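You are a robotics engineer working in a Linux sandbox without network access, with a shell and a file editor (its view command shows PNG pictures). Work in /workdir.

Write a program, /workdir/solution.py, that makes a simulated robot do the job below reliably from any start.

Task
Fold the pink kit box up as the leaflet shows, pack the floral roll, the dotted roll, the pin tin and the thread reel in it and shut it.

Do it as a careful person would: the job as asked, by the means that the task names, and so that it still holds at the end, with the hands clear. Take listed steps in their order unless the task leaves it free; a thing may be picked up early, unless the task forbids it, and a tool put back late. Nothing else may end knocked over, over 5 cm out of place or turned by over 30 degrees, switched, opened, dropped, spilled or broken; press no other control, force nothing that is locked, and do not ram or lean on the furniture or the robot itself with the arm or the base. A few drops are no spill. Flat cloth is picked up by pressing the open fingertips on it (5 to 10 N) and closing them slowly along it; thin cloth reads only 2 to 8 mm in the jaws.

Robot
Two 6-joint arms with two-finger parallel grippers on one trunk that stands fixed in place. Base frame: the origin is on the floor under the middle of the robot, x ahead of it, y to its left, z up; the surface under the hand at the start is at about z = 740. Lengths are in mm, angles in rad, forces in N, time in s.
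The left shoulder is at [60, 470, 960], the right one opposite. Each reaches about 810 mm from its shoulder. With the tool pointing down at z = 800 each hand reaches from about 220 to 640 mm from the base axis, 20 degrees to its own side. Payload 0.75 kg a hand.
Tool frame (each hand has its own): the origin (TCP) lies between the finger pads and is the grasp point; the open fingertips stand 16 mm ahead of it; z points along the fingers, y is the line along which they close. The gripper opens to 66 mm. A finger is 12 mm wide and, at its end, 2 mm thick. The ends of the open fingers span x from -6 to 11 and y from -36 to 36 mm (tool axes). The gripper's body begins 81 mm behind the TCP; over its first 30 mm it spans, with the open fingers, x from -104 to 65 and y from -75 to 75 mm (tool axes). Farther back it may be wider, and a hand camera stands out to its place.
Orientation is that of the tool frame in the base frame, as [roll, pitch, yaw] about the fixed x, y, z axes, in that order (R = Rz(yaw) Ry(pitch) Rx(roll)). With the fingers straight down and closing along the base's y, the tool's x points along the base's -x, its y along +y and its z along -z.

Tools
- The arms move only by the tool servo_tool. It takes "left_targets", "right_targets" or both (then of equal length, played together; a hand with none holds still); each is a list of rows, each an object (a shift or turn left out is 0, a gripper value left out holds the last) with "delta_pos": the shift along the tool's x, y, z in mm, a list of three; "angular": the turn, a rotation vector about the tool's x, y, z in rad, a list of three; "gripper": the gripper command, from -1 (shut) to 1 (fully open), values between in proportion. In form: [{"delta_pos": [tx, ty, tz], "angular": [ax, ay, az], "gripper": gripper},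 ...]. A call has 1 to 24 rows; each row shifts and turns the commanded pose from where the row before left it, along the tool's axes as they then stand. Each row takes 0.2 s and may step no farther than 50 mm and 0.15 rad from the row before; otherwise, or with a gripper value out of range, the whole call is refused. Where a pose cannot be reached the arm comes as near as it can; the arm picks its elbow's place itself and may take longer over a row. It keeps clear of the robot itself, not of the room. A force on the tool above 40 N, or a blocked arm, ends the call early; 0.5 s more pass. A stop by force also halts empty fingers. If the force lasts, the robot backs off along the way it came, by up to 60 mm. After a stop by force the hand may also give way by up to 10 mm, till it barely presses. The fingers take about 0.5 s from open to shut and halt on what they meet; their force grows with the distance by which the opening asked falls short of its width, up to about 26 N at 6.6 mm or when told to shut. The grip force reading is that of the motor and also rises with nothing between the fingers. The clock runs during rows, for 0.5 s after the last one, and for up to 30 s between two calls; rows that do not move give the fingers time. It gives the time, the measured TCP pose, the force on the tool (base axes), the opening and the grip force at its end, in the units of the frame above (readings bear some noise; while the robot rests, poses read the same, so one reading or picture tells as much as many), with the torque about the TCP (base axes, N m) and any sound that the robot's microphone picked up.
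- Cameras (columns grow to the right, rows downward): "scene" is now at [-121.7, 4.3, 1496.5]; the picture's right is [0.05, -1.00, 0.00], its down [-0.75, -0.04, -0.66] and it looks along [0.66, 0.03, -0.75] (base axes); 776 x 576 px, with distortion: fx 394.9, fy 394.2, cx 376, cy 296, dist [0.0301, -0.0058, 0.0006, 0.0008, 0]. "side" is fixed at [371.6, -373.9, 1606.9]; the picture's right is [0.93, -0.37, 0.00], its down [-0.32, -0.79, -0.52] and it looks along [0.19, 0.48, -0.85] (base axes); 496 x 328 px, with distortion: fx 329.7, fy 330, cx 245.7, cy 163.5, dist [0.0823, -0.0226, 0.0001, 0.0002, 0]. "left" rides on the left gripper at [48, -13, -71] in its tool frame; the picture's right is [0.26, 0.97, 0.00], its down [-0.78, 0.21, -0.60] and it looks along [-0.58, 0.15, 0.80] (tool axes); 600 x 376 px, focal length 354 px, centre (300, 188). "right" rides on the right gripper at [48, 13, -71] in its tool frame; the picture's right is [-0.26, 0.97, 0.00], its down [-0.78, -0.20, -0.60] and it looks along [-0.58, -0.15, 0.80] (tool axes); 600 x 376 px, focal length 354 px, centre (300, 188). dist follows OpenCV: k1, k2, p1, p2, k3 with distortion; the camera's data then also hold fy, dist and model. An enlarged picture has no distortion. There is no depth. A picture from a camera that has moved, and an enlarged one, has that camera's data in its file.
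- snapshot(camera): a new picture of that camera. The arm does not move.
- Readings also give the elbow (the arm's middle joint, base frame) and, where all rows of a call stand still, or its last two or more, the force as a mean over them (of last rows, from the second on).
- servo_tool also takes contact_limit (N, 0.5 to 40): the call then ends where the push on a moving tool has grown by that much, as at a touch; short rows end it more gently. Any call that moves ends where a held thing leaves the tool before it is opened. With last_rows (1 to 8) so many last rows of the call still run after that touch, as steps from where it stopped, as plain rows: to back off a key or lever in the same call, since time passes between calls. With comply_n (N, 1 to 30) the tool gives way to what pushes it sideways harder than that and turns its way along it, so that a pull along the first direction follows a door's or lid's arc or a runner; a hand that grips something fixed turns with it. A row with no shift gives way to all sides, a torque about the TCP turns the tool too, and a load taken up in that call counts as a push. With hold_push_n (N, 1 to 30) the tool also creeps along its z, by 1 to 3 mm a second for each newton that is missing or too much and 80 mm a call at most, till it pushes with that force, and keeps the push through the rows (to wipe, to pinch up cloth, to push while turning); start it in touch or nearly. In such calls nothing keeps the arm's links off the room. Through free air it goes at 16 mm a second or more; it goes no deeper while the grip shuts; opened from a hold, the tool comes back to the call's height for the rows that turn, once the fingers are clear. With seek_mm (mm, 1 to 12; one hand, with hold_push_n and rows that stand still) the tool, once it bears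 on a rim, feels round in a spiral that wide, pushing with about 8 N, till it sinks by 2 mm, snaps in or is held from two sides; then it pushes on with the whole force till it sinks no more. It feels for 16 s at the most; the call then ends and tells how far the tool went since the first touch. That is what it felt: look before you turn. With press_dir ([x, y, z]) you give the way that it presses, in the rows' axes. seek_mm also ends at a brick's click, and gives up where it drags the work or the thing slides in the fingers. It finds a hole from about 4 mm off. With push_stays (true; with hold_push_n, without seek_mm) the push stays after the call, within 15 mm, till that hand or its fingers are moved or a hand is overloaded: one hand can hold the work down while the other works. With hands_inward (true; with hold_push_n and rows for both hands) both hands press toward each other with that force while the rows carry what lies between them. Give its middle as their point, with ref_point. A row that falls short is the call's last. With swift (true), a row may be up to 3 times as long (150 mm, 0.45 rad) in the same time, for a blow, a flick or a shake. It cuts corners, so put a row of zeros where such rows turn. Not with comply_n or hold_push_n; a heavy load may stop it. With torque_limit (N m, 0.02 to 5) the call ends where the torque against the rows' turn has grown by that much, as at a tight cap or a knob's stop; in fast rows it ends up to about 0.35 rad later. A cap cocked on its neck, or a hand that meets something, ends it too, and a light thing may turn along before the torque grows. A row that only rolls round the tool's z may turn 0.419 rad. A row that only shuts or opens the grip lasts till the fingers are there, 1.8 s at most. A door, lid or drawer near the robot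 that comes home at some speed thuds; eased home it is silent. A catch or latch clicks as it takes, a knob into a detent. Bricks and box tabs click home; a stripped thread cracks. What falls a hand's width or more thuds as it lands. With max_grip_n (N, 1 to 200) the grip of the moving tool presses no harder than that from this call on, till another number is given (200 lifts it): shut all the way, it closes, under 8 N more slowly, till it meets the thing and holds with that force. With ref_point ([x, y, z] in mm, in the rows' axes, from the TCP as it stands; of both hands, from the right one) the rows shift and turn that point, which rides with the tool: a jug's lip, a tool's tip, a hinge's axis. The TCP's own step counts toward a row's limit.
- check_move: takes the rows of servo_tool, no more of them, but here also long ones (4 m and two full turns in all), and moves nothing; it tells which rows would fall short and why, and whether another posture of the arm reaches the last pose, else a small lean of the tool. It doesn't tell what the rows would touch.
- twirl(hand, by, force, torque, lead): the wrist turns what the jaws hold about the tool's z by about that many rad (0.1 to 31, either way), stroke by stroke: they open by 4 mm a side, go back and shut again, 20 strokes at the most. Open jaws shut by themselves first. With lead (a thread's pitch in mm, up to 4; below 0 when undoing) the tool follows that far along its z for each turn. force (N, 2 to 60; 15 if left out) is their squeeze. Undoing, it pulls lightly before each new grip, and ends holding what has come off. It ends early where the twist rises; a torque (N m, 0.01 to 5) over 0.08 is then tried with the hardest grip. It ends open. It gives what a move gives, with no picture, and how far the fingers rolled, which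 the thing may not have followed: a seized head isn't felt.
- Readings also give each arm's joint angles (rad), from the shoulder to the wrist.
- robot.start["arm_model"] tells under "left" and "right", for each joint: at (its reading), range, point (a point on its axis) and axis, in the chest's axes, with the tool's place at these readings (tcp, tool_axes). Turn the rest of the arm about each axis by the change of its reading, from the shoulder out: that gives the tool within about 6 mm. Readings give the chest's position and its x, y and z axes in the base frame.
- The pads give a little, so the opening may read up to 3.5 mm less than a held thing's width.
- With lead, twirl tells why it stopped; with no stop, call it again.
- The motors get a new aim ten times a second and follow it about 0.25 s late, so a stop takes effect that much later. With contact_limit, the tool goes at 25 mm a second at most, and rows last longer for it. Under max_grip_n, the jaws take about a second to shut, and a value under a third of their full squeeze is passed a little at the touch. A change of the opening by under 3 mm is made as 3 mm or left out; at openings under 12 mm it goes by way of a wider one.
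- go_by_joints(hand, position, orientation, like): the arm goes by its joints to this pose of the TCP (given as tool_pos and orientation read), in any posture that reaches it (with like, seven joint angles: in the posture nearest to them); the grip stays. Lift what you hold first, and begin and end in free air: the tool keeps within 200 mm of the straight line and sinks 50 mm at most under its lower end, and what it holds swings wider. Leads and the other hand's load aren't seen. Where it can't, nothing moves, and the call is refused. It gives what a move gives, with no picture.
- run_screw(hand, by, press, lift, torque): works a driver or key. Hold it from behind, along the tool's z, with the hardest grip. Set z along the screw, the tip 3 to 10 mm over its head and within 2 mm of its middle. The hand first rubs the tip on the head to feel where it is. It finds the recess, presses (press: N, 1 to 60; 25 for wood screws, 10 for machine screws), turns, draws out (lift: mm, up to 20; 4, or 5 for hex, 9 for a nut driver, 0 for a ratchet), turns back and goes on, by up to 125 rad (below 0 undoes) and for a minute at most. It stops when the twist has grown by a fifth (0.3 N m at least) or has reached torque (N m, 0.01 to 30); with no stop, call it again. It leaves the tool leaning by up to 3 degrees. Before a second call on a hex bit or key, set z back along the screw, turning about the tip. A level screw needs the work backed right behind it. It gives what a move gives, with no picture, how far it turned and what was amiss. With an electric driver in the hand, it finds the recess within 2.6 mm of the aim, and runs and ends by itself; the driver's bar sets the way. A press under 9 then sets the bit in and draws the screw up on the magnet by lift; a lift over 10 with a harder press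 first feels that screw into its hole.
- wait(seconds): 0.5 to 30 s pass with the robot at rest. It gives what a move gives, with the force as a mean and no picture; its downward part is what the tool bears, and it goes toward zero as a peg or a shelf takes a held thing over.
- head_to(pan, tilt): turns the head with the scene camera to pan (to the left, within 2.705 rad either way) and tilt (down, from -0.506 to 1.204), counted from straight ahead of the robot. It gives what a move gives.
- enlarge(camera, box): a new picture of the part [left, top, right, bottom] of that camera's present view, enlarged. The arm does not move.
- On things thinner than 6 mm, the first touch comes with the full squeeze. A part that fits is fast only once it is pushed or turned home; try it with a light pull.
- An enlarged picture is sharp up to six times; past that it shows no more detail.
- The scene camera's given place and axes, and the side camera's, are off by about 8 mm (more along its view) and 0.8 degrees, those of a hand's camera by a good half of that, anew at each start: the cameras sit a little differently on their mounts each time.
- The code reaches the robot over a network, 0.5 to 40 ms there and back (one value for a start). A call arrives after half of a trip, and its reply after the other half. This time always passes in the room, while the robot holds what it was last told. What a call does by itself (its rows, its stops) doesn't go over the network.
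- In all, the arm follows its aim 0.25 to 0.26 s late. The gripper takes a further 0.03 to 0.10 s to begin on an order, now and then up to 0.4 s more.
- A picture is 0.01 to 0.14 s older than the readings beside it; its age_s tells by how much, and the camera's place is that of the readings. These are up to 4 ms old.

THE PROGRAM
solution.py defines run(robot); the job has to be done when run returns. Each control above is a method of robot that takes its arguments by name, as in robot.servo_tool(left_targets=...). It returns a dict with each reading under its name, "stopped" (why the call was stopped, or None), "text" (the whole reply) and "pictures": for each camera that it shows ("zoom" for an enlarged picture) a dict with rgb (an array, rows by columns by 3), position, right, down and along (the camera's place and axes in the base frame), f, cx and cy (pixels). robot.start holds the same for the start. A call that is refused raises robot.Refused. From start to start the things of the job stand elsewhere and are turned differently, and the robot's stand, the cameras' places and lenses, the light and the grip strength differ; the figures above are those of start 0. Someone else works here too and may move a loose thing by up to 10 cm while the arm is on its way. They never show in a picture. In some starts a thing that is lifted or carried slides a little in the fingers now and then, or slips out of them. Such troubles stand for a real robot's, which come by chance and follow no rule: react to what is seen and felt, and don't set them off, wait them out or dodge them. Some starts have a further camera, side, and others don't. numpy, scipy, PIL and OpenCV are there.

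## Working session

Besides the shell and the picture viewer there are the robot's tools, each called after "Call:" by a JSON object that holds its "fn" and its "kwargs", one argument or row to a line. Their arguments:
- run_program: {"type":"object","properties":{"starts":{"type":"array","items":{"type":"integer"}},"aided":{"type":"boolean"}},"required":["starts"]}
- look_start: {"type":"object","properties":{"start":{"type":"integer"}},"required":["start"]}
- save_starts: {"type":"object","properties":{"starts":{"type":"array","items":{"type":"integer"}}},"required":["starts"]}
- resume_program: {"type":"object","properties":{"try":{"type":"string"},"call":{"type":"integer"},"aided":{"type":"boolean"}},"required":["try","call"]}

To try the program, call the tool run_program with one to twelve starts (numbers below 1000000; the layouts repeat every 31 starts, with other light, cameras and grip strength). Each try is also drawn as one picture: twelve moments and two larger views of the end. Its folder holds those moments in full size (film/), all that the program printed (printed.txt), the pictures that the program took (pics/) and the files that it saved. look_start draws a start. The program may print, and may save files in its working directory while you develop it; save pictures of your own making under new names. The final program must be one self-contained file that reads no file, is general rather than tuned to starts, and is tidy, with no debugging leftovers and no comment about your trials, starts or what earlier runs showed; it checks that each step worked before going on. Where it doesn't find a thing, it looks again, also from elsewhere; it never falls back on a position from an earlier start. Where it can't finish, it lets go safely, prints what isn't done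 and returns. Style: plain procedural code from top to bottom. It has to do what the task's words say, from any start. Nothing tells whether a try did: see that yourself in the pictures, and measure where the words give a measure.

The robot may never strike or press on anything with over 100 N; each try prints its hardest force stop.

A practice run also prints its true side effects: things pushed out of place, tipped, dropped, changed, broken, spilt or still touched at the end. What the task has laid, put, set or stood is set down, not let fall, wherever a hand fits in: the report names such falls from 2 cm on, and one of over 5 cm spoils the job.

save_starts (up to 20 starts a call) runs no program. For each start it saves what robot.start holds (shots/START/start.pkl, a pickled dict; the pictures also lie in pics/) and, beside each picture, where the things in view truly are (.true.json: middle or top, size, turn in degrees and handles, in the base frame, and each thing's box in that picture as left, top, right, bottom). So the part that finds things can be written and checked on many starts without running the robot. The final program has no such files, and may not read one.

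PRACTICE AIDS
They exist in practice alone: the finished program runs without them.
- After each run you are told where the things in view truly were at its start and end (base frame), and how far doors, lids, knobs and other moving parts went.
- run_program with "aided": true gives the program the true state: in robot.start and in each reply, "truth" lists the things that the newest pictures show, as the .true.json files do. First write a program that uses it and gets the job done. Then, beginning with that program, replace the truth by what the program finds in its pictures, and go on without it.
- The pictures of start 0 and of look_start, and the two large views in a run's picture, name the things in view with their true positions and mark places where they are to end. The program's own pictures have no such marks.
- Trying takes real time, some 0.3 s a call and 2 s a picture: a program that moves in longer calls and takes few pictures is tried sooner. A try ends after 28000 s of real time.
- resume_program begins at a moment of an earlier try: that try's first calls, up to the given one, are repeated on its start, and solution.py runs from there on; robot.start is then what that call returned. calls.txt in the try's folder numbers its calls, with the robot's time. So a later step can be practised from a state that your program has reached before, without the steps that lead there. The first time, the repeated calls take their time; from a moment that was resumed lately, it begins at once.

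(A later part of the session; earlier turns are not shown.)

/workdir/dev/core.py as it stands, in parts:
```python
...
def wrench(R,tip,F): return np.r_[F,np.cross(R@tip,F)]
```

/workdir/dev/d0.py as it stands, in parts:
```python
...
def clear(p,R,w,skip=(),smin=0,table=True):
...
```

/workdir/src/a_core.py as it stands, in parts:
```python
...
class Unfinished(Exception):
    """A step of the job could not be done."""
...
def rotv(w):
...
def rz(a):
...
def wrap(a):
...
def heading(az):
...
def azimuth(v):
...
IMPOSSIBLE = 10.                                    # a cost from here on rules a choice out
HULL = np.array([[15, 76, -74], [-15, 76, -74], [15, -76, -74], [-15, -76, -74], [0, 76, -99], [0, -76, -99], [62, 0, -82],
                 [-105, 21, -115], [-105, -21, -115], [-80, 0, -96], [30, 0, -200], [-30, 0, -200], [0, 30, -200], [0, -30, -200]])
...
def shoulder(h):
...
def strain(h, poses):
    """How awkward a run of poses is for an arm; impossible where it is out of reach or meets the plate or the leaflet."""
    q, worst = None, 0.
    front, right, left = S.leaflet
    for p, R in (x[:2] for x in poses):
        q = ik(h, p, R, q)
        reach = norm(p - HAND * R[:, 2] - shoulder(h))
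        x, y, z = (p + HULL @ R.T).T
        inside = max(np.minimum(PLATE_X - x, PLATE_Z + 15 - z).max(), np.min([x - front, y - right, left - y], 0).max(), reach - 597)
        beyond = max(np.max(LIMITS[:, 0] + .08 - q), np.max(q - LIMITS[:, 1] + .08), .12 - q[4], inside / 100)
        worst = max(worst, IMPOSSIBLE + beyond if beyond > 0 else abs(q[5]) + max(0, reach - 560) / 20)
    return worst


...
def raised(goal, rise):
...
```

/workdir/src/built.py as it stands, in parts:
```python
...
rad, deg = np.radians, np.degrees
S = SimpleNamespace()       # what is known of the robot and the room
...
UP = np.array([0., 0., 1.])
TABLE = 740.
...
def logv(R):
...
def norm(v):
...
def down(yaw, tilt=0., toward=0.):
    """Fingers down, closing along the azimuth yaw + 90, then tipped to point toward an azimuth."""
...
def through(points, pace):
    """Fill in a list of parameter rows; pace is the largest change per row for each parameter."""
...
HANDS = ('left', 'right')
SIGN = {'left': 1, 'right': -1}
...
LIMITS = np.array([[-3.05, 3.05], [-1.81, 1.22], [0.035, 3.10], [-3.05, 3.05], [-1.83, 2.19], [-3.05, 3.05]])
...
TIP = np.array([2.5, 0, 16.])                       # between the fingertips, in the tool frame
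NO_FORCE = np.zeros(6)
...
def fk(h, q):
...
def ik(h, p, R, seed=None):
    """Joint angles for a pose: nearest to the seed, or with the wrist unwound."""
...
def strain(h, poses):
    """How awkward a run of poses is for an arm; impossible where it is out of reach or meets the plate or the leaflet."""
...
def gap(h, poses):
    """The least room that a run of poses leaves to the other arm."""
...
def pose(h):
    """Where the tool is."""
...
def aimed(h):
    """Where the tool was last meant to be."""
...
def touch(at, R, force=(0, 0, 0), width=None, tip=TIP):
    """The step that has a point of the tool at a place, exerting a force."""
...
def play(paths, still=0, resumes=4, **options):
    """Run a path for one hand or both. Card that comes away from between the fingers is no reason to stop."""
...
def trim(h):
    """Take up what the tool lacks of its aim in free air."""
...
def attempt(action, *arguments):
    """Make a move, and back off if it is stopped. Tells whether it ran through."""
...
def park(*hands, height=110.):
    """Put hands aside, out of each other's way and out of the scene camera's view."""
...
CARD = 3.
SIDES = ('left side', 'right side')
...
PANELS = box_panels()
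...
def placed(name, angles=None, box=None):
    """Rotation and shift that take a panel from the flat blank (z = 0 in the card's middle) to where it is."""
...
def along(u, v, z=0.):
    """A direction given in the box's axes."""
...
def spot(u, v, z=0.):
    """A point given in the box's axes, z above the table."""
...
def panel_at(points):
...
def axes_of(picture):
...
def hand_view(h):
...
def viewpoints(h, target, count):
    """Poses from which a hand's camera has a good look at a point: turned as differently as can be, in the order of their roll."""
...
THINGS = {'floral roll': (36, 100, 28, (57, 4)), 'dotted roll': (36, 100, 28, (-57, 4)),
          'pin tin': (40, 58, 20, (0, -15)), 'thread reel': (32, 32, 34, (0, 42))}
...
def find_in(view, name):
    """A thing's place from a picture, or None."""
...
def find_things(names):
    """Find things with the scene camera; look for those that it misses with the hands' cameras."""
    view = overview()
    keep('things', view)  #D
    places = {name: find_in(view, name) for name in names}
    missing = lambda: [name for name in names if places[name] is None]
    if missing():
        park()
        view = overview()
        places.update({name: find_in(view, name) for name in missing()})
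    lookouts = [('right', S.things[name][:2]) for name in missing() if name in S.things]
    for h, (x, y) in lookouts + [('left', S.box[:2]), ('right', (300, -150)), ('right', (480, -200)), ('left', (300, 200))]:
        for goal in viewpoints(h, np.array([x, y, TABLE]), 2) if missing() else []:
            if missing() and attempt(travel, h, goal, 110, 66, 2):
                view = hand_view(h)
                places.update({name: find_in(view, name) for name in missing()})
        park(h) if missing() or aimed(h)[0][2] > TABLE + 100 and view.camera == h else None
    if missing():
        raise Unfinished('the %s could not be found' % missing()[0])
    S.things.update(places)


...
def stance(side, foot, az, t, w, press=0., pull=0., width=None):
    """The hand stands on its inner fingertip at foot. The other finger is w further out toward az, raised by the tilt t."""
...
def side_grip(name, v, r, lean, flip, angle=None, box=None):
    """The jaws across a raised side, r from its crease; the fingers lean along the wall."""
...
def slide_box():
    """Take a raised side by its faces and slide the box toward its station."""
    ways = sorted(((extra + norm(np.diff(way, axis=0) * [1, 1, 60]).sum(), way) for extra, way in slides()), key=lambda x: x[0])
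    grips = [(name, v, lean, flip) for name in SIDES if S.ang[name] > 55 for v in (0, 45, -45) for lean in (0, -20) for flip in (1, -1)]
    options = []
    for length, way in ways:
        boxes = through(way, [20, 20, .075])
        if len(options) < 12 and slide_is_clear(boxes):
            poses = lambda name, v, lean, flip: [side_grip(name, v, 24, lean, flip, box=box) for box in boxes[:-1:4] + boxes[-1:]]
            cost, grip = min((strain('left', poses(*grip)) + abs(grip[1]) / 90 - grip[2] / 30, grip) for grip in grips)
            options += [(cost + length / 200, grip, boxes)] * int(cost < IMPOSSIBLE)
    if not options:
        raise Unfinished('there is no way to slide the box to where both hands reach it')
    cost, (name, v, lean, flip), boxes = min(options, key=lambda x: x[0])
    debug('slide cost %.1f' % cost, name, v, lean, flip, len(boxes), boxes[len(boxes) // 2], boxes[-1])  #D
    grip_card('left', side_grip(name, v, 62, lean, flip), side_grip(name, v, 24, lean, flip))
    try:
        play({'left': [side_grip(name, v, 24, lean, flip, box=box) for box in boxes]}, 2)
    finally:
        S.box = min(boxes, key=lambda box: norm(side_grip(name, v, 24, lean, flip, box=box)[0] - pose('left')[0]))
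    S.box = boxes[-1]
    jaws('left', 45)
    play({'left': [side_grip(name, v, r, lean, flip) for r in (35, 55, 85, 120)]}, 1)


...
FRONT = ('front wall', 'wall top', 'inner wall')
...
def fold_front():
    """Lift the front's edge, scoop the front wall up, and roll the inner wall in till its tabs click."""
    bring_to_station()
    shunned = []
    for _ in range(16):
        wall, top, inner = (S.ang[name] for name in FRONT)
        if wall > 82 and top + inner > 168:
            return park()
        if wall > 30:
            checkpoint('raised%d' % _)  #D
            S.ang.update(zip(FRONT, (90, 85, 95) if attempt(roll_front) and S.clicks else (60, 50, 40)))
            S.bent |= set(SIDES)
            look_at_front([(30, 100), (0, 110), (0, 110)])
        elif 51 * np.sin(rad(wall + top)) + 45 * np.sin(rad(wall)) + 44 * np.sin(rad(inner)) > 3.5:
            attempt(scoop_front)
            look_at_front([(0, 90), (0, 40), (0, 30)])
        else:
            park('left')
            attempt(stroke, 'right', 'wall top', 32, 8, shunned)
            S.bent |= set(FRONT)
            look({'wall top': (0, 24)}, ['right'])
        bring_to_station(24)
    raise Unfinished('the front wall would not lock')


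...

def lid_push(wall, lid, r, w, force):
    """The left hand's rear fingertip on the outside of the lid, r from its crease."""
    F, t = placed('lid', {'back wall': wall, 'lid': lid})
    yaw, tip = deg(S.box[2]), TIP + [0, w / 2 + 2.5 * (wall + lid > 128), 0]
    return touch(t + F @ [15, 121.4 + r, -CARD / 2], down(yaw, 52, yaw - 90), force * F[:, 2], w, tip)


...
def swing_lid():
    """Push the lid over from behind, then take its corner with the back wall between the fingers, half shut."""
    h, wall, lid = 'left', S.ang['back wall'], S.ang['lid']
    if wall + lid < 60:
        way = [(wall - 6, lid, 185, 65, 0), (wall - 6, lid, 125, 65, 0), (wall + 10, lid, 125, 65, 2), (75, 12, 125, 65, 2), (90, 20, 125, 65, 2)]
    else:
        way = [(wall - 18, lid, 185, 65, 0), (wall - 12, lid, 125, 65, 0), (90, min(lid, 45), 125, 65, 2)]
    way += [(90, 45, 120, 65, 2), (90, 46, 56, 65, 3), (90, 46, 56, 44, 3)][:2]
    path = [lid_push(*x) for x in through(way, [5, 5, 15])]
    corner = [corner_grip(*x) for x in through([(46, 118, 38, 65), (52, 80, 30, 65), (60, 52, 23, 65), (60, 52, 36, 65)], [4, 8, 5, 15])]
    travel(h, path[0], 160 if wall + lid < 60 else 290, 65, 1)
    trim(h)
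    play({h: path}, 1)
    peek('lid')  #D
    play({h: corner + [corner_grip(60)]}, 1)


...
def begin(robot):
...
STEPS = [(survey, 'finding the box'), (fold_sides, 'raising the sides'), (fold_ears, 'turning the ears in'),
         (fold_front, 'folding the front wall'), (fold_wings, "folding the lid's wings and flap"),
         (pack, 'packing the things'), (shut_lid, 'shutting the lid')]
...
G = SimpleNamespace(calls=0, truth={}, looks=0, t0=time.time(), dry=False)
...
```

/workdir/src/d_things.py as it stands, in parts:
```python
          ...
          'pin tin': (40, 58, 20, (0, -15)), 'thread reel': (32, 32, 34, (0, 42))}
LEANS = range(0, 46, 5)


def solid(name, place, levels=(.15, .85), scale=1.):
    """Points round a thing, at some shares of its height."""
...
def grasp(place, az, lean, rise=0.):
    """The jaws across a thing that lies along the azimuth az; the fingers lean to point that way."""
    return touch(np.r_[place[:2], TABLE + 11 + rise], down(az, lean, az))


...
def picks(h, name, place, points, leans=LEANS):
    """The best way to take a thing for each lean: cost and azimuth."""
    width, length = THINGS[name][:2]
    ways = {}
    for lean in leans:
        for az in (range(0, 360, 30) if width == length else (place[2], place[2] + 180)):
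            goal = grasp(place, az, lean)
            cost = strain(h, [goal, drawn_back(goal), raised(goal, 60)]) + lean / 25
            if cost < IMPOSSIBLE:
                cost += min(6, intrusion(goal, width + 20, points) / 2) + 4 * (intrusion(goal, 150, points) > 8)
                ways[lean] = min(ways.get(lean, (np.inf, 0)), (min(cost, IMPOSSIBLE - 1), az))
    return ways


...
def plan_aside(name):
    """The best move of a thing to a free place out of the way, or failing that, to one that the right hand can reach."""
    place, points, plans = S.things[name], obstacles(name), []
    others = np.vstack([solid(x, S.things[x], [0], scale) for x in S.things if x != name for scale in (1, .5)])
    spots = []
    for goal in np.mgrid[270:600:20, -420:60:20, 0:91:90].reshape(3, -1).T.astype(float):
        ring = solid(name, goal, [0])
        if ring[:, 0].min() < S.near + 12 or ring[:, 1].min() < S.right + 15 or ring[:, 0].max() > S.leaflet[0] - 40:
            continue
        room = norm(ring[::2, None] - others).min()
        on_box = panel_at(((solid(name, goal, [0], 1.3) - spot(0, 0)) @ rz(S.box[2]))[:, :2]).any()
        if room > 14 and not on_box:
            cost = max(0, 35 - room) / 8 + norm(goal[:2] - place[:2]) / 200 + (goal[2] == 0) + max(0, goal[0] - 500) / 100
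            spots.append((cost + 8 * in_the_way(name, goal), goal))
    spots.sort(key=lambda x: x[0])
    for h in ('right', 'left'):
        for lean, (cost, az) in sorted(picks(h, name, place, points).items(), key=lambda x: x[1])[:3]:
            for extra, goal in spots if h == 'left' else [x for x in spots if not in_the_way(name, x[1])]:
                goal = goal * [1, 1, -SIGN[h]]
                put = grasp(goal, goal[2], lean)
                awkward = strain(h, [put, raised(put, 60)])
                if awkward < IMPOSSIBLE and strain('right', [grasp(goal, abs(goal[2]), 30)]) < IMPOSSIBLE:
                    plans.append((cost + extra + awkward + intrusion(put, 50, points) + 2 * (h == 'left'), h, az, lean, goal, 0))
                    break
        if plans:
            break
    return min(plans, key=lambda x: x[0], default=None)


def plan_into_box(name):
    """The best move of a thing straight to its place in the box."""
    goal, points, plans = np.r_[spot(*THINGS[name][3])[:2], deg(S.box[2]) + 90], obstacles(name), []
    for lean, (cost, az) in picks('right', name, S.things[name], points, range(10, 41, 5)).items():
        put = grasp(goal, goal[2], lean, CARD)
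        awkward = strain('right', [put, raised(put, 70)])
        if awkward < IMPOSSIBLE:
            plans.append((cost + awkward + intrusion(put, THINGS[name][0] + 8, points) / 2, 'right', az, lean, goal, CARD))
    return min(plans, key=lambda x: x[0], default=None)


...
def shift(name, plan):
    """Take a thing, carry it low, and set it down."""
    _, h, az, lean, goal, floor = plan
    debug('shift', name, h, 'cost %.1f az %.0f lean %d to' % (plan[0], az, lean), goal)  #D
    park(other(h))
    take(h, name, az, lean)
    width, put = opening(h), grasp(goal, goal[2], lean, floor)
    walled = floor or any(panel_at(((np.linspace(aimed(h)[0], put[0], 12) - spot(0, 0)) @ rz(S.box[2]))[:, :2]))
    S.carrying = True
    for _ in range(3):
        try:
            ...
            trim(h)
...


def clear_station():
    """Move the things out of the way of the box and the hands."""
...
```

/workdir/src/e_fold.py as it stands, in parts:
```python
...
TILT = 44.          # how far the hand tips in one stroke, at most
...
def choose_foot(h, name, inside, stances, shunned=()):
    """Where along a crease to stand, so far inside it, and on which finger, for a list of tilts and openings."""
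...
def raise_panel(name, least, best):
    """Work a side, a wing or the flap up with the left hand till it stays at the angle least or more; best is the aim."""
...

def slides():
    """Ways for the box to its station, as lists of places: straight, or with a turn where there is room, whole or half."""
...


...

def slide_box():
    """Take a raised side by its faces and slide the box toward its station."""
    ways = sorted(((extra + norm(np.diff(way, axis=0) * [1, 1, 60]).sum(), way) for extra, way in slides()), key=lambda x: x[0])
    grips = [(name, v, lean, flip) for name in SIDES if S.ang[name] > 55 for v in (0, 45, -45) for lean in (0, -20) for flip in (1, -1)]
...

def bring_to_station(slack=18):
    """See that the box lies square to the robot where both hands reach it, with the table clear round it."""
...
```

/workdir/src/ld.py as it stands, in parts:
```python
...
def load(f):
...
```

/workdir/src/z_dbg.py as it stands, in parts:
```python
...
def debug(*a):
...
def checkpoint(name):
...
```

```bash
cd /workdir/src; python3 - <<'E'
import re
def sub(f,a,b):
    s=open(f).read(); assert s.count(a)==1,(f,a,s.count(a)); open(f,'w').write(s.replace(a,b))
sub('g_lid.py','''def lid_push(wall, lid, r, w, force):
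    """The left hand's rear fingertip on the outside of the lid, r from its crease."""
    F, t = placed('lid', {'back wall': wall, 'lid': lid})
    yaw, tip = deg(S.box[2]), TIP + [0, w / 2 + 2.5 * (wall + lid > 128), 0]
    return touch(t + F @ [15, 121.4 + r, -CARD / 2], down(yaw, 52, yaw - 90), force * F[:, 2], w, tip)
''','''def lid_push(wall, lid, r, force, lean):
    """The open left hand's rear fingertip on the outside of the lid, r from its crease."""
    F, t = placed('lid', {'back wall': wall, 'lid': lid})
    yaw, tip = deg(S.box[2]), TIP + [0, 32.5 + 2.5 * (wall + lid + lean > 180), 0]
    return touch(t + F @ [15, 121.4 + r, -CARD / 2], down(yaw, lean, yaw - 90), force * F[:, 2], 65, tip)
''')
sub('g_lid.py','''        way = [(wall - 6, lid, 185, 65, 0), (wall - 6, lid, 125, 65, 0), (wall + 10, lid, 125, 65, 2), (75, 12, 125, 65, 2), (90, 20, 125, 65, 2)]
    else:
        way = [(wall - 18, lid, 185, 65, 0), (wall - 12, lid, 125, 65, 0), (90, min(lid, 45), 125, 65, 2)]
    way += [(90, 45, 120, 65, 2), (90, 46, 56, 65, 3), (90, 46, 56, 44, 3)][:2]
    path = [lid_push(*x) for x in through(way, [5, 5, 15])]
''','''        way = [(wall - 6, lid, 185, 0), (wall - 6, lid, 125, 0), (wall + 10, lid, 125, 2), (75, 12, 125, 2), (90, 20, 125, 2)]
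    else:
        way = [(wall - 18, lid, 185, 0), (wall - 12, lid, 125, 0), (90, min(lid, 45), 125, 2)]
    way += [(90, 45, 120, 2), (90, 46, 56, 3)]
    path = [lid_push(*x, 52) for x in through(way, [5, 5, 15])] + [lid_push(*way[-1], lean) for lean in (48, 44)]
''')
sub('d_things.py','''        for goal in viewpoints(h, np.array([x, y, TABLE]), 2) if missing() else []:
            if missing() and attempt(travel, h, goal, 110, 66, 2):
                view = hand_view(h)
                places.update({name: find_in(view, name) for name in missing()})
        park(h) if missing() or aimed(h)[0][2] > TABLE + 100 and view.camera == h else None
''','''        if not missing():
            break
        for goal in viewpoints(h, np.array([x, y, TABLE]), 2):
            if missing() and attempt(travel, h, goal, 110, 66, 2):
                view = hand_view(h)
                places.update({name: find_in(view, name) for name in missing()})
        park(h)
''')
sub('e_fold.py','''    try:
        play({'left': [side_grip(name, v, 24, lean, flip, box=box) for box in boxes]}, 2)
    finally:
        S.box = min(boxes, key=lambda box: norm(side_grip(name, v, 24, lean, flip, box=box)[0] - pose('left')[0]))
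    S.box = boxes[-1]
''','''    path = [side_grip(name, v, 24, lean, flip, box=box) for box in boxes]
    try:
        play({'left': path}, 2)
    finally:
        p, R = aimed('left')
        S.box = boxes[np.argmin([norm(x[0] - p) + 50 * norm(logv(R.T @ x[1])) for x in path])]
''')
sub('f_two.py','''            S.ang.update(zip(FRONT, (90, 85, 95) if''','''            S.clicks = 0
            S.ang.update(zip(FRONT, (90, 85, 95) if''')
E
cat > dry.py <<'E'
"""kinematic dry run over layouts"""
import built as B, sys, json, glob, pickle, time
from built import *
ROOM={0:(306,-420),7:(306,-420),8:(245,-290),21:(245,-290)}
class Refused(Exception): pass
W={'left':66.,'right':66.}; held={}; T=SimpleNamespace(t=0,rows=0)
def P(*a): print(*a)
def q7(h,q):
    s=-SIGN[h]; q=q*[s,1,1,s,1,s]; return [q[0],q[1],0,q[2],q[3],q[4],q[5]]
def call(name,**a):
    G.calls+=1; T.t+=.55
    if name=='wait': T.t+=a['seconds']
    if name=='servo_tool':
        for h in HANDS:
            for r in a.get(h+'_targets',[]):
                assert norm(np.array(r['delta_pos']))<=50 and norm(np.array(r['angular']))<=.15
                if 'gripper' in r: W[h]=(r['gripper']+1)*33
        T.t+=.2*max(len(a.get(h+'_targets',[])) for h in HANDS)
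        st=[f.name for f in traceback.extract_stack()]
        for h in HANDS:
            if W[h]<1 and h+'_targets' in a:
                if 'grip_card' in st: W[h]=1.8
                if 'take' in st: W[h]=THINGS[held['n']][0]-1
        if 'roll_front' in st: S.clicks+=1
    S.r={'clock':T.t,'stopped':None,**{h+'_opening':W[h] for h in HANDS},**{h+'_gripper_force':8 for h in HANDS},**{h+'_force':[0,0,0] for h in HANDS}}
    return S.r
import traceback
def audit(paths):
    st=[f.name for f in traceback.extract_stack() if 'built' in f.filename and f.name not in('play','attempt')]
    for h,path in paths.items():
        q=S.aim[h]; worst=0; jump=0; lim=9
        for x in path:
            q1=ik(h,x[0],x[1],q); jump=max(jump,abs(q1-q).max()); q=q1
            lim=min(lim,(q-LIMITS[:,0]).min(),(LIMITS[:,1]-q).min()); worst=max(worst,norm(fk(h,q)[0]-x[0]))
        c=strain(h,path); g=gap(h,path) if len(paths)==1 else 99
        if c>=10 or g<12 or lim<.03 or worst>1 or jump>.45: P('   !!',h,'/'.join(st[-3:]),'strain %.2f gap %.0f lim %.2f err %.0f jump %.2f'%(c,g,lim,worst,jump))
def look(moved=None,hands=(),reaches=None):
    T.t+=2
    for k in moved or {}:
        a=S.ang[k]; st=[f.name for f in traceback.extract_stack()]
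        if 'raise_panel' in st: S.ang[k]=31 if a<20 else 52 if a<45 else 103 if 'wing' in k else 81
        elif 'fold_ear' in st and 'ear' in k: S.ang[k]=89
        elif k=='wall top' and a==0: S.ang[k]=6
        elif k=='front wall' and a==0: S.ang[k]=53
        elif k=='back wall' and a==0: S.ang[k]=23
    return [None,None]
def take(h,name,az,lean): held['n']=name; take0(h,name,az,lean)
take0=B.take
def run1(s):
    d=pickle.load(open(f'../shots/{s}/start.pkl','rb')); th={}
    for f in glob.glob(f'../shots/{s}/pics/*.true.json'):
        for t in json.load(open(f))['things']: th[t['name']]=t
    rb=SimpleNamespace(start=d,Refused=Refused); B.joints=joints0; B.take_over=lambda:None; begin(rb)
    for h in HANDS: S.aim[h]=S.cmd[h]=joints0(h); S.way[h],S.wrench[h],S.trim[h]=np.zeros(6),NO_FORCE,np.zeros(3)
    B.joints=lambda h:S.aim[h]; T.t=75; G.calls=35
    c=d['pictures']['scene']; S.scene=SimpleNamespace(camera='scene',p=np.array(c['position']),R=axes_of(c))
    b=th['pink kit box']; S.box=np.r_[b['centre'][:2],rad(b['yaw'])]
    S.near,S.right=ROOM.get(s,(245,-380)); S.leaflet=(680 if s not in(0,4,7,9,26) else 800,0,420)
    true={k:np.r_[th[k]['centre'][:2],th[k]['yaw']+90] for k in THINGS}
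    B.find_things=lambda names:S.things.update({k:S.things.get(k,true[k]) for k in names})
    B.find_in=lambda v,n:S.things[n]
    P('=====',s,S.box[:2],deg(S.box[2])); t0=time.time()
    B.park()
    try:
        for w,_ in STEPS[1:STOP]: w()
        P('   done calls',G.calls,'t %.0f'%T.t,'cpu %.0f'%(time.time()-t0))
    except (Unfinished,Stopped) as e: P('   GAVE UP',e)
joints0=B.joints
V=[a for a in sys.argv[1:] if a.startswith('v:')]; KEYS=V[0][2:].split(',') if V else []
STOP=int(([a[2:] for a in sys.argv[1:] if a.startswith('s:')]+[9])[0])
def dbg(*a):
    if any(str(a[0]).strip().startswith(k) for k in KEYS+['FAILED']): print('  ',*a)
B.call=call; B.audit=audit; B.look=look; B.take=take; B.debug=dbg
for n in('checkpoint','peek','show','note','keep'): setattr(B,n,lambda *a:None)
B.scene_view=B.hand_view=lambda *a:None
for s in sys.argv[1:]:
    if s.isdigit(): run1(int(s))
E
python3 mk.py lib; python3 dry.py 23 v:stroke,slide,shift,clamp,ear,fold
```

```text
===== 23 [433. 218.] -5.0
   stroke left side from 0 goal 137 cost 1.2 at 0
   stroke left side from 31 goal 137 cost 1.2 at 0
   stroke left side from 52 goal 137 cost 1.2 at 0
   shift thread reel right cost 1.5 az 60 lean 0 to [ 350. -220.   90.]
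   shift floral roll right cost 2.7 az 74 lean 0 to [ 410. -300.   90.]
   slide cost 1.5 left side 0 0 1 9 [406.5 139.   -0. ] [380.  60.   0.]
   stroke right side from 0 goal 137 cost 2.3 at -2
   stroke right side from 31 goal 137 cost 1.8 at -2
   stroke right side from 52 goal 137 cost 1.6 at -2
   clamp left side cost 0.8 42 1
   ear left back ear goal 147 cost 0.5 lean 20
   clamp right side cost 1.5 42 1
   ear right back ear goal 150 cost 0.5 lean 20
   clamp right side cost 1.2 -25 -1
   ear right front ear goal 150 cost 4.6 lean 30
   clamp left side cost 1.1 -25 1
   ear left front ear goal 150 cost 4.0 lean 30
   stroke wall top from 0 goal 32 cost 1.7 at 2
   clamp right side cost 1.9 -28 1
   stroke left lid wing from 0 goal 137 cost 1.3 at 0
   stroke left lid wing from 31 goal 137 cost 1.3 at 0
   fold over left lid wing from 52 goal 172 cost 1.2 at 0
   stroke right lid wing from 0 goal 137 cost 1.2 at 0
   !! left raise_panel/stroke/step_off strain 1.06 gap 412 lim 0.67 err 0 jump 0.46
   stroke right lid wing from 31 goal 137 cost 1.1 at 0
   !! left raise_panel/stroke/step_off strain 1.04 gap 410 lim 0.67 err 0 jump 0.46
   fold over right lid wing from 52 goal 167 cost 1.1 at 0
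   !! left fold_wings/raise_panel/fold_over strain 0.82 gap 421 lim 0.68 err 0 jump 0.52
   !! left raise_panel/fold_over/step_off strain 1.02 gap 412 lim 0.71 err 0 jump 0.58
   stroke lid flap from 0 goal 102 cost 1.1 at 0
   stroke lid flap from 31 goal 102 cost 1.0 at 0
   shift floral roll right cost 4.9 az 90 lean 30 to [437.  64.  90.]
   shift dotted roll right cost 2.3 az 345 lean 15 to [323.  64.  90.]
   shift pin tin right cost 3.2 az -10 lean 15 to [380.  45.  90.]
   shift thread reel right cost 4.5 az 60 lean 25 to [380. 102.  90.]
   !! right shut_lid/close_lid/tuck_flap strain 0.88 gap 86 lim 0.50 err 0 jump 0.56
   done calls 301 t 890 cpu 9
```

```bash
cd /workdir/src; sed -i 's/jump>.45/jump>.65/' dry.py; (python3 dry.py $(seq 0 15) > /tmp/d1.txt 2>&1 &  python3 dry.py $(seq 16 30) > /tmp/d2.txt 2>&1; wait); cat /tmp/d1.txt /tmp/d2.txt | cut -c1-150 | head -150
```

```text
===== 0 [550. 267.] 4.0
   !! left fold_sides/raise_panel/stroke strain 10.00 gap 478 lim 0.08 err 0 jump 0.14
   FAILED stroke the right side is out of reach
   FAILED stroke the right side is out of reach
   !! right clamp_side/grip_card/go strain 10.02 gap 213 lim 0.06 err 0 jump 0.03
   !! right clamp_side/grip_card/jaws strain 10.02 gap 223 lim 0.06 err 0 jump 0.00
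   !! right fold_ears/fold_ear/clamp_side strain 10.02 gap 223 lim 0.06 err 0 jump 0.00
   !! right fold_ears/fold_ear/lift_off strain 10.02 gap 167 lim 0.06 err 0 jump 0.04
   !! right fold_front/stroke strain 10.02 gap 305 lim 0.06 err 0 jump 0.13
   !! right fold_front/stroke/step_off strain 10.01 gap 299 lim 0.07 err 0 jump 0.20
   done calls 294 t 868 cpu 10
===== 1 [367. 251.] -10.0
   !! right clamp_side/grip_card/travel strain 1.27 gap 1 lim 0.73 err 0 jump 0.23
   done calls 303 t 874 cpu 10
===== 2 [394. 224.] -71.0
   GAVE UP there is no way to slide the box to where both hands reach it
===== 3 [360. 323.] 35.0
   !! right clamp_side/grip_card/travel strain 1.27 gap 1 lim 0.73 err 0 jump 0.23
   done calls 312 t 892 cpu 12
===== 4 [506. 218.] 0.0
   done calls 310 t 914 cpu 11
===== 5 [313. 300.] -81.0
   !! right park strain 10.02 gap 99 lim 0.22 err 0 jump 0.44
   !! left fold_sides/bring_to_station/slide_box strain 10.13 gap 301 lim 0.08 err 5 jump 0.16
   !! left stroke/stand_on/travel strain 10.08 gap 200 lim 0.08 err 0 jump 0.46
   !! right clamp_side/grip_card/travel strain 1.27 gap 1 lim 0.73 err 0 jump 0.23
   done calls 320 t 913 cpu 16
===== 6 [337. 288.] -66.0
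   !! left fold_sides/bring_to_station/slide_box strain 10.13 gap 301 lim 0.08 err 5 jump 0.16
   !! left stroke/stand_on/travel strain 10.08 gap 200 lim 0.08 err 0 jump 0.46
   !! right clamp_side/grip_card/travel strain 1.27 gap 1 lim 0.73 err 0 jump 0.23
   done calls 312 t 895 cpu 15
===== 7 [537. 308.] -23.0
   FAILED stroke the right side is out of reach
   FAILED stroke the right side is out of reach
   !! right clamp_side/grip_card/go strain 10.02 gap 213 lim 0.06 err 0 jump 0.03
   !! right clamp_side/grip_card/jaws strain 10.02 gap 223 lim 0.06 err 0 jump 0.00
   !! right fold_ears/fold_ear/clamp_side strain 10.02 gap 223 lim 0.06 err 0 jump 0.00
   !! right fold_ears/fold_ear/lift_off strain 10.02 gap 167 lim 0.06 err 0 jump 0.04
   !! right fold_front/stroke strain 10.02 gap 305 lim 0.06 err 0 jump 0.13
   !! right fold_front/stroke/step_off strain 10.01 gap 299 lim 0.07 err 0 jump 0.20
   done calls 313 t 911 cpu 14
===== 8 [320. 413.] 18.0
   !! right clamp_side/grip_card/travel strain 1.27 gap 1 lim 0.73 err 0 jump 0.23
   done calls 320 t 913 cpu 11
===== 9 [508. 176.] 8.0
   GAVE UP the things could not be moved out of the way
===== 10 [435. 302.] -14.0
   done calls 327 t 954 cpu 14
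===== 11 [376. 364.] -57.00000000000001
   !! left fold_sides/bring_to_station/slide_box strain 10.13 gap 301 lim 0.08 err 5 jump 0.16
   !! left stroke/stand_on/travel strain 10.08 gap 200 lim 0.08 err 0 jump 0.46
   !! right clamp_side/grip_card/travel strain 1.27 gap 1 lim 0.73 err 0 jump 0.23
   done calls 312 t 897 cpu 12
===== 12 [446. 244.] 41.0
   done calls 309 t 903 cpu 10
===== 13 [369. 365.] 26.0
   !! right clamp_side/grip_card/travel strain 1.27 gap 1 lim 0.73 err 0 jump 0.23
   done calls 311 t 891 cpu 12
===== 14 [453. 217.] 26.0
   done calls 310 t 906 cpu 9
===== 15 [334. 178.] 23.0
   !! right clamp_side/grip_card/travel strain 1.27 gap 1 lim 0.73 err 0 jump 0.23
   done calls 303 t 872 cpu 9
===== 16 [422. 283.] 45.0
   done calls 326 t 946 cpu 15
===== 17 [339. 295.] -19.0
   !! left raise_panel/stroke/step_off strain 1.30 gap 381 lim 0.49 err 0 jump 0.89
   !! left raise_panel/stroke/step_off strain 1.32 gap 383 lim 0.48 err 0 jump 0.90
   !! left raise_panel/stroke/step_off strain 1.37 gap 383 lim 0.45 err 0 jump 0.91
   !! right clamp_side/grip_card/travel strain 1.27 gap 1 lim 0.73 err 0 jump 0.23
   done calls 312 t 900 cpu 11
===== 18 [384. 213.] 9.0
   done calls 317 t 923 cpu 12
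===== 19 [421. 248.] 176.0
   !! left fold_sides/bring_to_station/slide_box strain 10.13 gap 301 lim 0.08 err 5 jump 0.16
   !! left stroke/stand_on/travel strain 10.08 gap 200 lim 0.08 err 0 jump 0.46
   !! right clamp_side/grip_card/travel strain 1.27 gap 1 lim 0.73 err 0 jump 0.23
   done calls 305 t 887 cpu 9
===== 20 [461. 159.] 21.0
   done calls 309 t 905 cpu 10
===== 21 [330. 330.] -93.0
   !! left fold_sides/bring_to_station/slide_box strain 10.13 gap 301 lim 0.08 err 5 jump 0.16
   !! left stroke/stand_on/travel strain 10.08 gap 200 lim 0.08 err 0 jump 0.46
   !! right clamp_side/grip_card/travel strain 1.27 gap 1 lim 0.73 err 0 jump 0.23
   done calls 313 t 897 cpu 12
===== 22 [385. 256.] -42.0
   done calls 317 t 926 cpu 14
===== 23 [433. 218.] -5.0
   done calls 301 t 890 cpu 8
===== 24 [453. 213.] 21.0
   done calls 310 t 907 cpu 10
===== 25 [401. 349.] 39.0
   !! right clamp_side/grip_card/travel strain 1.27 gap 1 lim 0.73 err 0 jump 0.23
   done calls 312 t 894 cpu 13
===== 26 [449. 350.] -1.0
   done calls 325 t 952 cpu 12
===== 27 [315. 170.] -102.0
   done calls 319 t 927 cpu 12
===== 28 [407. 340.] -93.0
   !! left fold_sides/bring_to_station/slide_box strain 10.13 gap 301 lim 0.08 err 5 jump 0.16
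   !! left stroke/stand_on/travel strain 10.08 gap 200 lim 0.08 err 0 jump 0.46
   !! right clamp_side/grip_card/travel strain 1.27 gap 1 lim 0.73 err 0 jump 0.23
   done calls 321 t 920 cpu 12
===== 29 [396. 364.] -167.0
   done calls 319 t 933 cpu 12
===== 30 [303. 237.] -108.0
   !! left fold_sides/bring_to_station/slide_box strain 10.13 gap 301 lim 0.08 err 5 jump 0.16
   !! left stroke/stand_on/travel strain 10.08 gap 200 lim 0.08 err 0 jump 0.46
   !! right clamp_side/grip_card/travel strain 1.27 gap 1 lim 0.73 err 0 jump 0.23
   done calls 315 t 903 cpu 11
```

```bash
cd /workdir/src; cat > ed.py <<'E'
def sub(f,a,b):
    s=open('/workdir/src/'+f).read(); assert s.count(a)==1,(f,a,s.count(a)); open('/workdir/src/'+f,'w').write(s.replace(a,b))
def cut(f,a,b,new):
    """replace from a up to (not including) b"""
    s=open('/workdir/src/'+f).read(); assert s.count(a)==1,(f,a,s.count(a)); i=s.index(a); j=s.index(b,i+len(a)) if b else len(s); open('/workdir/src/'+f,'w').write(s[:i]+new+s[j:])
E
python3 - <<'E'
from ed import *
sub('a_core.py','''        beyond = max(np.max(LIMITS[:, 0] + .08 - q), np.max(q - LIMITS[:, 1] + .08), .12 - q[4], inside / 100)
        worst = max(worst, IMPOSSIBLE + beyond if beyond > 0 else abs(q[5]) + max(0, reach - 560) / 20)''',
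'''        beyond = max(np.max(LIMITS[:, 0] + .05 - q), np.max(q - LIMITS[:, 1] + .05), .12 - q[4], inside / 100)
        awkward = abs(q[5]) + max(0, reach - 560) / 20 + 5 * max(0, .3 - q[4], q[1] - LIMITS[1, 1] + .2)
        worst = max(worst, IMPOSSIBLE + beyond if beyond > 0 else awkward)''')
cut('e_fold.py','def slides():','def slide_box','''def slides(station):
    """Ways for the box to a station, as lists of places: straight, or with a turn where there is room, whole or half."""
    start, middle = S.box, lambda yaw: rz(yaw)[:2, :2] @ [0, 63]
    for turn in {-start[2], -start[2] + 2 * np.pi * np.sign(start[2]) * (abs(start[2]) > 2.4)}:
        goal = np.r_[station, start[2] + turn]
        yield 0, [start, goal]
        for at in np.mgrid[320:481:40, 120:401:40].reshape(2, -1).T:
            spin = [np.r_[at - middle(yaw), yaw] for yaw in np.linspace(start[2], goal[2], 7)]
            yield 0, [start] + spin + [goal]
            if abs(turn) > .7:
                yield 1500, [start] + spin[:4]


def slide_is_clear(boxes):
    """Whether the box stays on the table and off the things and the leaflet."""
    things = np.vstack([solid(name, place, [0], 1.25) for name, place in S.things.items()])
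    flat, (front, right, left) = np.vstack([x[3] for x in PANELS.values()]), S.leaflet
    risks = []
    for box in boxes:
        x, y = (flat @ rz(box[2])[:2, :2].T + box[:2]).T
        touched = panel_at(((things - [*box[:2], 0]) @ rz(box[2]))[:, :2]) > 0
        risks.append([touched.sum(), np.max((x - front + 15) * (y > right) * (y < left)), S.near + 45 - x.mean(), S.near + 30 - box[0]])
    return np.all(risks <= np.maximum(risks[0], 0))


''')
sub('e_fold.py','def slide_box():\n    """Take a raised side by its faces and slide the box toward its station."""','def slide_box(station):\n    """Take a raised side by its faces and slide the box toward a station."""')
sub('e_fold.py','in slides()), key','in slides(station)), key')
cut('e_fold.py','def bring_to_station',None,'''def bring_to_station(slack=18, aside=0):
    """See that the box lies square to the robot where both hands reach it, or so far to the left, with the table clear."""
    station = S.station + [0, aside]
    for _ in range(6):
        S.box[2] = wrap(S.box[2])
        if norm(S.box[:2] - station) < slack and abs(S.box[2]) < rad(slack / 3):
            return
        clear_station()
        attempt(slide_box, station)
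        look({name: (S.ang[name] - 14, S.ang[name] + 14) for name in SIDES if S.ang[name] > 55}, ['left'])
        park()
    raise Unfinished('the box could not be brought to where both hands reach it')


def fold_sides():
    """Raise the side that is easier to reach, then the other; the box can be slid by a raised side."""
    S.station = np.array([np.clip(S.near + 102, 380, 408), 60.])
    def effort(name):
        cost, _, _, foot, _ = choose_foot('left', name, 14, [(-3, 65), (20, 55), (TILT, 50)])
        return cost + abs(norm(foot[:2] - shoulder('left')[:2]) - 380) / 100
    first, second = sorted(SIDES, key=effort)
    raise_panel(first, 68, 86)
    checkpoint('side1')  #D
    debug('effort', effort(first), effort(second))  #D
    if effort(second) > 3.2:
        bring_to_station(30, 170)
    raise_panel(second, 68, 86)
    checkpoint('side2')  #D
    clear_station()
    bring_to_station(9)


''')
# sideways lean for picks
sub('d_things.py','LEANS = range(0, 46, 5)\n','LEANS = [(lean, sway) for lean in range(0, 46, 5) for sway in (0, 7, -7, 13, -13)]\n')
sub('d_things.py','''    """The jaws across a thing that lies along the azimuth az; the fingers lean to point that way."""
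    return touch(np.r_[place[:2], TABLE + 11 + rise], down(az, lean, az))''','''    """The jaws across a thing that lies along the azimuth az. lean is how far the fingers point that way, and to its left."""
    return touch(np.r_[place[:2], TABLE + 11 + rise], rotv(rad(lean[1]) * heading(az)) @ down(az, lean[0], az))''')
sub('d_things.py','raised(goal, 60)]) + lean / 25','raised(goal, 60)]) + lean[0] / 25 + abs(lean[1]) / 2.5')
sub('d_things.py','points, range(10, 41, 5)).items()','points, [(lean, 0) for lean in range(10, 41, 5)]).items()')
sub('d_things.py','''            goal = grasp(place, az, lean)
            cost = strain''','''            goal = grasp(place, az, lean)
            cost = strain''')
sub('d_things.py',"strain('right', [grasp(goal, abs(goal[2]), 30)])","strain('right', [grasp(goal, abs(goal[2]), (30, 0))])")
sub('d_things.py',"'cost %.1f az %.0f lean %d to'","'cost %.1f az %.0f lean %s to'")
sub('d_things.py',"for az in (range(0, 360, 30) if width == length else (place[2], place[2] + 180)):","for az in (place[2], place[2] + 180) if width < length else () if lean[1] else range(0, 360, 30):")
E
python3 mk.py lib; cat > dd.sh <<'E'
cd /workdir/src; python3 mk.py lib; (python3 dry.py $(seq 0 15) "$@" > /tmp/d1.txt 2>&1 &  python3 dry.py $(seq 16 30) "$@" > /tmp/d2.txt 2>&1; wait); cat /tmp/d1.txt /tmp/d2.txt | cut -c1-150 > /tmp/d.txt
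E
sh dd.sh v:effort,slide,shift; python3 - <<'E'
import re
s=open('/tmp/d.txt').read()
for b in s.split('=====')[1:]:
    L=b.strip().split('\n'); o=L[0].split()[0]+':'
    for l in L[1:]:
        l=l.strip()
        if l.startswith('effort'): o+=' e%.1f/%.1f'%tuple(map(float,l.split()[1:]))
        elif l.startswith('slide'): o+=' S'+l.split()[2]+l.split()[3][0]
        elif l.startswith('shift'): o+=' '+l.split()[1][0]+l.split()[3][0].upper()+l.split()[5]
        elif l.startswith('done'): o+=' t'+l.split()[4]+' cpu'+l.split()[6]
        else: o+='\n     '+l+'\n    '
    print(o)
E
```

```text
0: e2.3/12.8 pR2.1 tR2.2 fR4.4 S1.6l S1.4l fR6.8 dR1.9 pR3.5 tR4.5 t935 cpu7
1: e2.3/2.8 dR1.6 tR1.6 fR2.8 S2.3l fR4.9 dR2.6 pR3.6 tR3.6 t922 cpu7
2: e1.5/2.2 tR1.6 dR1.7 fR5.3 pR6.9 S3.5l fR5.0 dR2.5 pR3.2 tR4.6 t941 cpu8
3: e1.0/1.9 tR1.6 dR2.4 pR2.5 fR3.8 S1.6l fR5.0 dR2.4 pR3.2 tR4.6 t932 cpu12
4: e1.8/12.4 tR1.4 pR2.2 fR6.1 S1.4l S1.3l fR4.9 dR1.8 pR3.0 tR4.5 t944 cpu7
5:
     !! right park strain 10.02 gap 99 lim 0.22 err 0 jump 0.44
     e1.2/2.5 tR1.7 dR2.3 pR3.2 fR8.8 S4.2l fR5.0 dR2.4 pR3.0 tR4.6 t929 cpu8
6: e1.5/2.5 tR1.8 pR2.7 fR3.2 dR4.0 S4.0l fR5.1 dR2.4 pR3.0 tR4.5 t933 cpu11
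7: e1.9/12.5 tR3.4 pR4.2 dR5.2 fL16.2 fR7.1 S2.5l S1.4l fR7.1 dR3.0 pR3.5 tR4.5 t979 cpu10
8: e1.8/12.3 tR3.0 pR2.9 dR6.2 fL11.6 fR6.1 S2.2r S1.3l fR5.0 dR2.4 pR2.8 tR4.5 t976 cpu8
9: e2.1/12.7 tR1.4 fR9.5 S1.2l S1.3l fR4.5 dR3.0 pR3.0 tR4.5 t925 cpu5
10: e2.0/11.6 pR1.6 tR2.0 dR3.7 fR8.5 S1.6l S1.3l fR5.0 dR2.4 pR2.7 tR3.6 t965 cpu8
11: e1.4/2.4 pR2.2 tR2.9 dR3.5 fR5.0 S4.4l fR5.0 dR2.4 pR2.7 tR3.6 t931 cpu8
12: e1.3/1.6 pR1.6 tR1.7 fR4.1 S1.3l fR5.0 dR2.3 pR2.7 tR4.5 t910 cpu6
13: e1.2/2.3 tR1.6 dR2.2 pR2.4 fR4.4 S1.8l fR5.5 dR2.5 pR3.0 tR4.7 t931 cpu8
14: e1.4/2.1 tR1.7 pR1.8 fR3.2 S1.2l fR4.3 dR1.2 pR4.2 tR4.4 t913 cpu7
15: e1.3/10.3 tR1.9 fR2.2 dR2.5 S1.5r S1.3l fR8.6 dR6.6 pR3.3 tR4.6 t938 cpu6
16: e1.0/1.3 tR1.5 dR2.2 pR5.4 fL13.3 fR6.3 S1.4l fR5.0 dR2.4 pR3.0 tR4.5 t951 cpu13
17:
     !! left raise_panel/stroke/step_off strain 1.30 gap 381 lim 0.49 err 0 jump 0.89
    
     !! left raise_panel/stroke/step_off strain 1.32 gap 383 lim 0.48 err 0 jump 0.90
    
     !! left raise_panel/stroke/step_off strain 1.37 gap 383 lim 0.45 err 0 jump 0.91
     e10.9/11.6 pR1.5 tR2.1 dR2.3 fR7.5 S1.8r S1.3l fR5.0 dR2.4 pR2.7 tR4.8 t965 cpu9
18: e1.3/1.9 dR1.3 tR1.5 pR2.5 fR3.8 S1.0l fR5.0 dR2.5 pR3.0 tR4.6 t929 cpu9
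19: e1.6/2.4 dR1.5 tR1.6 fR2.3 S3.9l fR7.6 dR2.6 pR6.9 tR4.8 t926 cpu11
20: e1.7/2.6 tR1.8 pR2.0 fR2.8 S0.9l fR4.9 dR1.4 pR2.8 tR4.5 t912 cpu8
21: e1.4/2.1 pR2.6 dR2.6 tR3.6 fR5.2 S4.3l fR5.0 dR2.4 pR2.7 tR4.6 t931 cpu8
22: e2.3/11.4 tR1.5 dR2.7 fR4.1 pR5.5 S2.2l S1.3l fR5.0 dR2.4 pR3.0 tR4.6 t957 cpu8
23: e1.3/2.8 tR1.5 fR2.7 S1.5l fR5.1 dR2.3 pR3.2 tR4.6 t897 cpu5
24: e1.4/2.3 pR1.5 tR1.6 fR4.0 S1.1l fR5.0 dR2.1 pR2.9 tR3.6 t912 cpu6
25: e1.2/1.6 tR1.9 dR2.7 pR3.1 fR5.2 S1.7l fR5.0 dR2.4 pR3.0 tR4.7 t934 cpu9
26: e2.0/11.5 pR2.6 tR3.5 dR6.6 fL14.0 fR7.0 S1.7l S1.3l fR5.1 dR2.4 pR2.8 tR4.5 t979 cpu13
27: e1.4/1.6 tR2.2 pR1.5 dR2.3 fR2.8 S3.7l fR4.6 dR2.5 pR2.7 tR4.6 t930 cpu12
28: e1.1/1.2 tR1.4 pR2.0 dR3.7 fL11.6 fR6.9 S4.7l fR5.1 dR2.4 pR2.8 tR4.6 t951 cpu14
29: e1.7/2.3 tR1.6 dR1.9 pR3.0 fR5.8 S3.7l fR5.0 dR2.5 pR3.0 tR4.6 t941 cpu12
30: e1.0/1.8 dR1.0 tR1.7 pR3.9 fR5.9 S4.0l fR4.6 dR3.6 pR2.7 tR4.5 t934 cpu9
```

```bash
cd /workdir/src; cat > /tmp/t.py <<'E'
import sys; sys.path.insert(0,'/workdir/src'); sys.argv=['x','v:stroke,effort','s:2']
exec(open('/workdir/src/dry.py').read())
np.set_printoptions(precision=2)
a0=B.audit; n=[0]
def au(paths):
    st=[f.name for f in traceback.extract_stack()]
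    if 'step_off' in st and n[0]==0:
        n[0]=1; q=S.aim['left']; print(q)
        for x in paths['left']: q=ik('left',x[0],x[1],q); print(x[0],q)
B.audit=au; run1(17)
E
python3 /tmp/t.py
```

```text
===== 17 [339. 295.] -19.0
   stroke right side from 0 goal 137 cost 1.6 at 1
[-0.68  0.48  2.31  2.56  0.45 -1.29]
[421.62 237.47 772.05] [-0.68  0.49  2.3   2.56  0.45 -1.29]
[423.32 236.88 773.79] [-0.68  0.48  2.3   2.55  0.44 -1.28]
[425.02 236.3  775.52] [-0.68  0.48  2.29  2.54  0.43 -1.27]
[426.72 235.71 777.26] [-0.68  0.47  2.29  2.54  0.43 -1.26]
[428.42 235.13 779.  ] [-0.67  0.47  2.28  2.53  0.42 -1.25]
[428.42 235.13 779.  ] [-0.67  0.47  2.28  2.53  0.42 -1.25]
[428.42 235.13 779.  ] [-0.67  0.47  2.28  2.53  0.42 -1.25]
[428.42 235.13 783.  ] [-0.67  0.46  2.28  2.51  0.41 -1.23]
[425.58 236.1  790.  ] [-0.68  0.43  2.3   2.48  0.4  -1.21]
[420.85 237.73 806.  ] [-0.68  0.37  2.32  2.41  0.37 -1.13]
[418.96 238.38 827.  ] [-0.69  0.29  2.32  2.27  0.32 -0.98]
[421.87 237.38 833.96] [-0.67  0.26  2.25  1.61  0.2  -0.31]
[424.77 236.38 840.91] [-0.65  0.25  2.17  0.73  0.25  0.59]
[427.68 235.38 847.87] [-0.63  0.26  2.07  0.34  0.39  0.99]
[430.58 234.38 854.83] [-0.61  0.28  1.97  0.18  0.56  1.16]
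[433.49 233.38 861.79] [-0.59  0.31  1.87  0.09  0.73  1.25]
[436.4  232.38 868.75] [-0.58  0.36  1.75  0.04  0.9   1.3 ]
   stroke right side from 31 goal 137 cost 1.5 at 1
   stroke right side from 52 goal 137 cost 1.6 at 1
   effort 10.925912560656842 11.647822748567217
   stroke left side from 0 goal 137 cost 1.2 at 0
   stroke left side from 31 goal 137 cost 1.2 at 0
   stroke left side from 52 goal 137 cost 1.2 at 0
   done calls 128 t 335 cpu 8
```

```bash
cd /workdir/src; cat > /tmp/t.py <<'E'
import sys; sys.path.insert(0,'/workdir/src'); sys.argv=['x','s:1']
exec(open('/workdir/src/dry.py').read())
np.set_printoptions(precision=2)
for s in (17,15,8):
  run1(s)
  for name in SIDES:
    _, (u, v), (du, dv), _ = PANELS[name]; az=azimuth(along(du,dv))
    for k in (-2,0,2):
      foot = spot(u - du * 14 + dv * k * 25, v - dv * 14 - du * k * 25, CARD)
      for side in (1,-1):
        poses=[stance(side,foot,az,t,65-t/3) for t in np.arange(-3,45,3)]; q=None; Q=[]
        for x in poses: q=ik('left',x[0],x[1],q); Q.append(q)
        Q=np.array(Q)
        if abs(Q[:,5]).max()<2.4: print(name,k,side,foot[:2],'%.2f'%strain('left',poses),'q4',Q[:,4].min().round(2),Q[:,4].max().round(2),'q3',Q[[0,-1],3],'q5',Q[[0,-1],5],'hullx %.0f'%min((x[0]+HULL@x[1].T)[:,0].min() for x in poses))
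E
python3 /tmp/t.py
```

```text
===== 17 [339. 295.] -19.0
   done calls 36 t 77 cpu 0
left side -2 1 [239.99 276.21] 10.46 q4 0.3 1.28 q3 [ 0.1  -0.23] q5 [-2.24 -1.75] hullx 129
left side -2 -1 [239.99 276.21] 10.48 q4 0.3 1.28 q3 [ 0.1  -0.23] q5 [0.89 1.38] hullx 127
left side 0 1 [256.27 323.49] 10.30 q4 0.25 1.26 q3 [ 0.08 -0.14] q5 [-2.01 -1.68] hullx 145
left side 0 -1 [256.27 323.49] 10.32 q4 0.25 1.27 q3 [ 0.08 -0.15] q5 [1.11 1.46] hullx 143
left side 2 1 [272.55 370.76] 10.14 q4 0.22 1.25 q3 [ 0.03 -0.04] q5 [-1.71 -1.6 ] hullx 161
left side 2 -1 [272.55 370.76] 10.16 q4 0.22 1.26 q3 [ 0.03 -0.05] q5 [1.4  1.53] hullx 159
right side -2 1 [438.01 313.79] 10.07 q4 0.05 0.88 q3 [-0.    2.97] q5 [ 1.51 -1.49] hullx 297
right side -2 -1 [438.01 313.79] 10.52 q4 -0.4 0.88 q3 [-0.   -0.14] q5 [-1.62 -1.5 ] hullx 298
right side 0 1 [421.73 266.51] 10.00 q4 0.12 0.9 q3 [-0.01  2.66] q5 [ 1.41 -1.32] hullx 280
right side 2 1 [405.45 219.24] 1.31 q4 0.19 0.92 q3 [-0.02  2.35] q5 [ 1.31 -1.14] hullx 264
===== 15 [334. 178.] 23.0
   done calls 36 t 78 cpu 0
left side -2 -1 [272.99  97.79] 10.11 q4 0.77 1.22 q3 [ 0.08 -0.72] q5 [-0.04  0.8 ] hullx 164
left side 0 -1 [253.46 143.81] 10.31 q4 0.65 1.15 q3 [ 0.09 -0.73] q5 [-0.05  0.91] hullx 144
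left side 2 -1 [233.92 189.84] 10.48 q4 0.55 1.09 q3 [ 0.1  -0.73] q5 [-0.07  1.02] hullx 125
right side -2 1 [395.01 258.21] 0.84 q4 0.55 0.79 q3 [-0.06  1.31] q5 [ 0.73 -0.84] hullx 259
right side 0 1 [414.54 212.19] 0.69 q4 0.65 0.89 q3 [-0.05  1.17] q5 [ 0.65 -0.69] hullx 279
right side 2 1 [434.08 166.16] 0.59 q4 0.77 1.0 q3 [-0.05  1.05] q5 [ 0.59 -0.55] hullx 298
===== 8 [320. 413.] 18.0
   done calls 36 t 77 cpu 0
left side -2 -1 [252.23 338.41] 10.35 q4 0.29 1.12 q3 [ 0.16 -0.44] q5 [0.33 1.29] hullx 140
left side 0 -1 [236.78 385.96] 10.48 q4 0.2 1.09 q3 [ 0.21 -0.35] q5 [0.41 1.38] hullx 125
left side 2 -1 [221.33 433.51] 10.48 q4 0.12 1.06 q3 [ 0.31 -0.24] q5 [0.54 1.45] hullx 109
right side -2 1 [387.77 487.59] 1.46 q4 0.13 0.69 q3 [-0.02  2.62] q5 [ 1.35 -1.46] hullx 247
right side 0 1 [403.22 440.04] 1.33 q4 0.21 0.72 q3 [-0.03  2.33] q5 [ 1.23 -1.33] hullx 263
right side 2 1 [418.67 392.49] 1.16 q4 0.29 0.76 q3 [-0.03  2.04] q5 [ 1.12 -1.16] hullx 278
```

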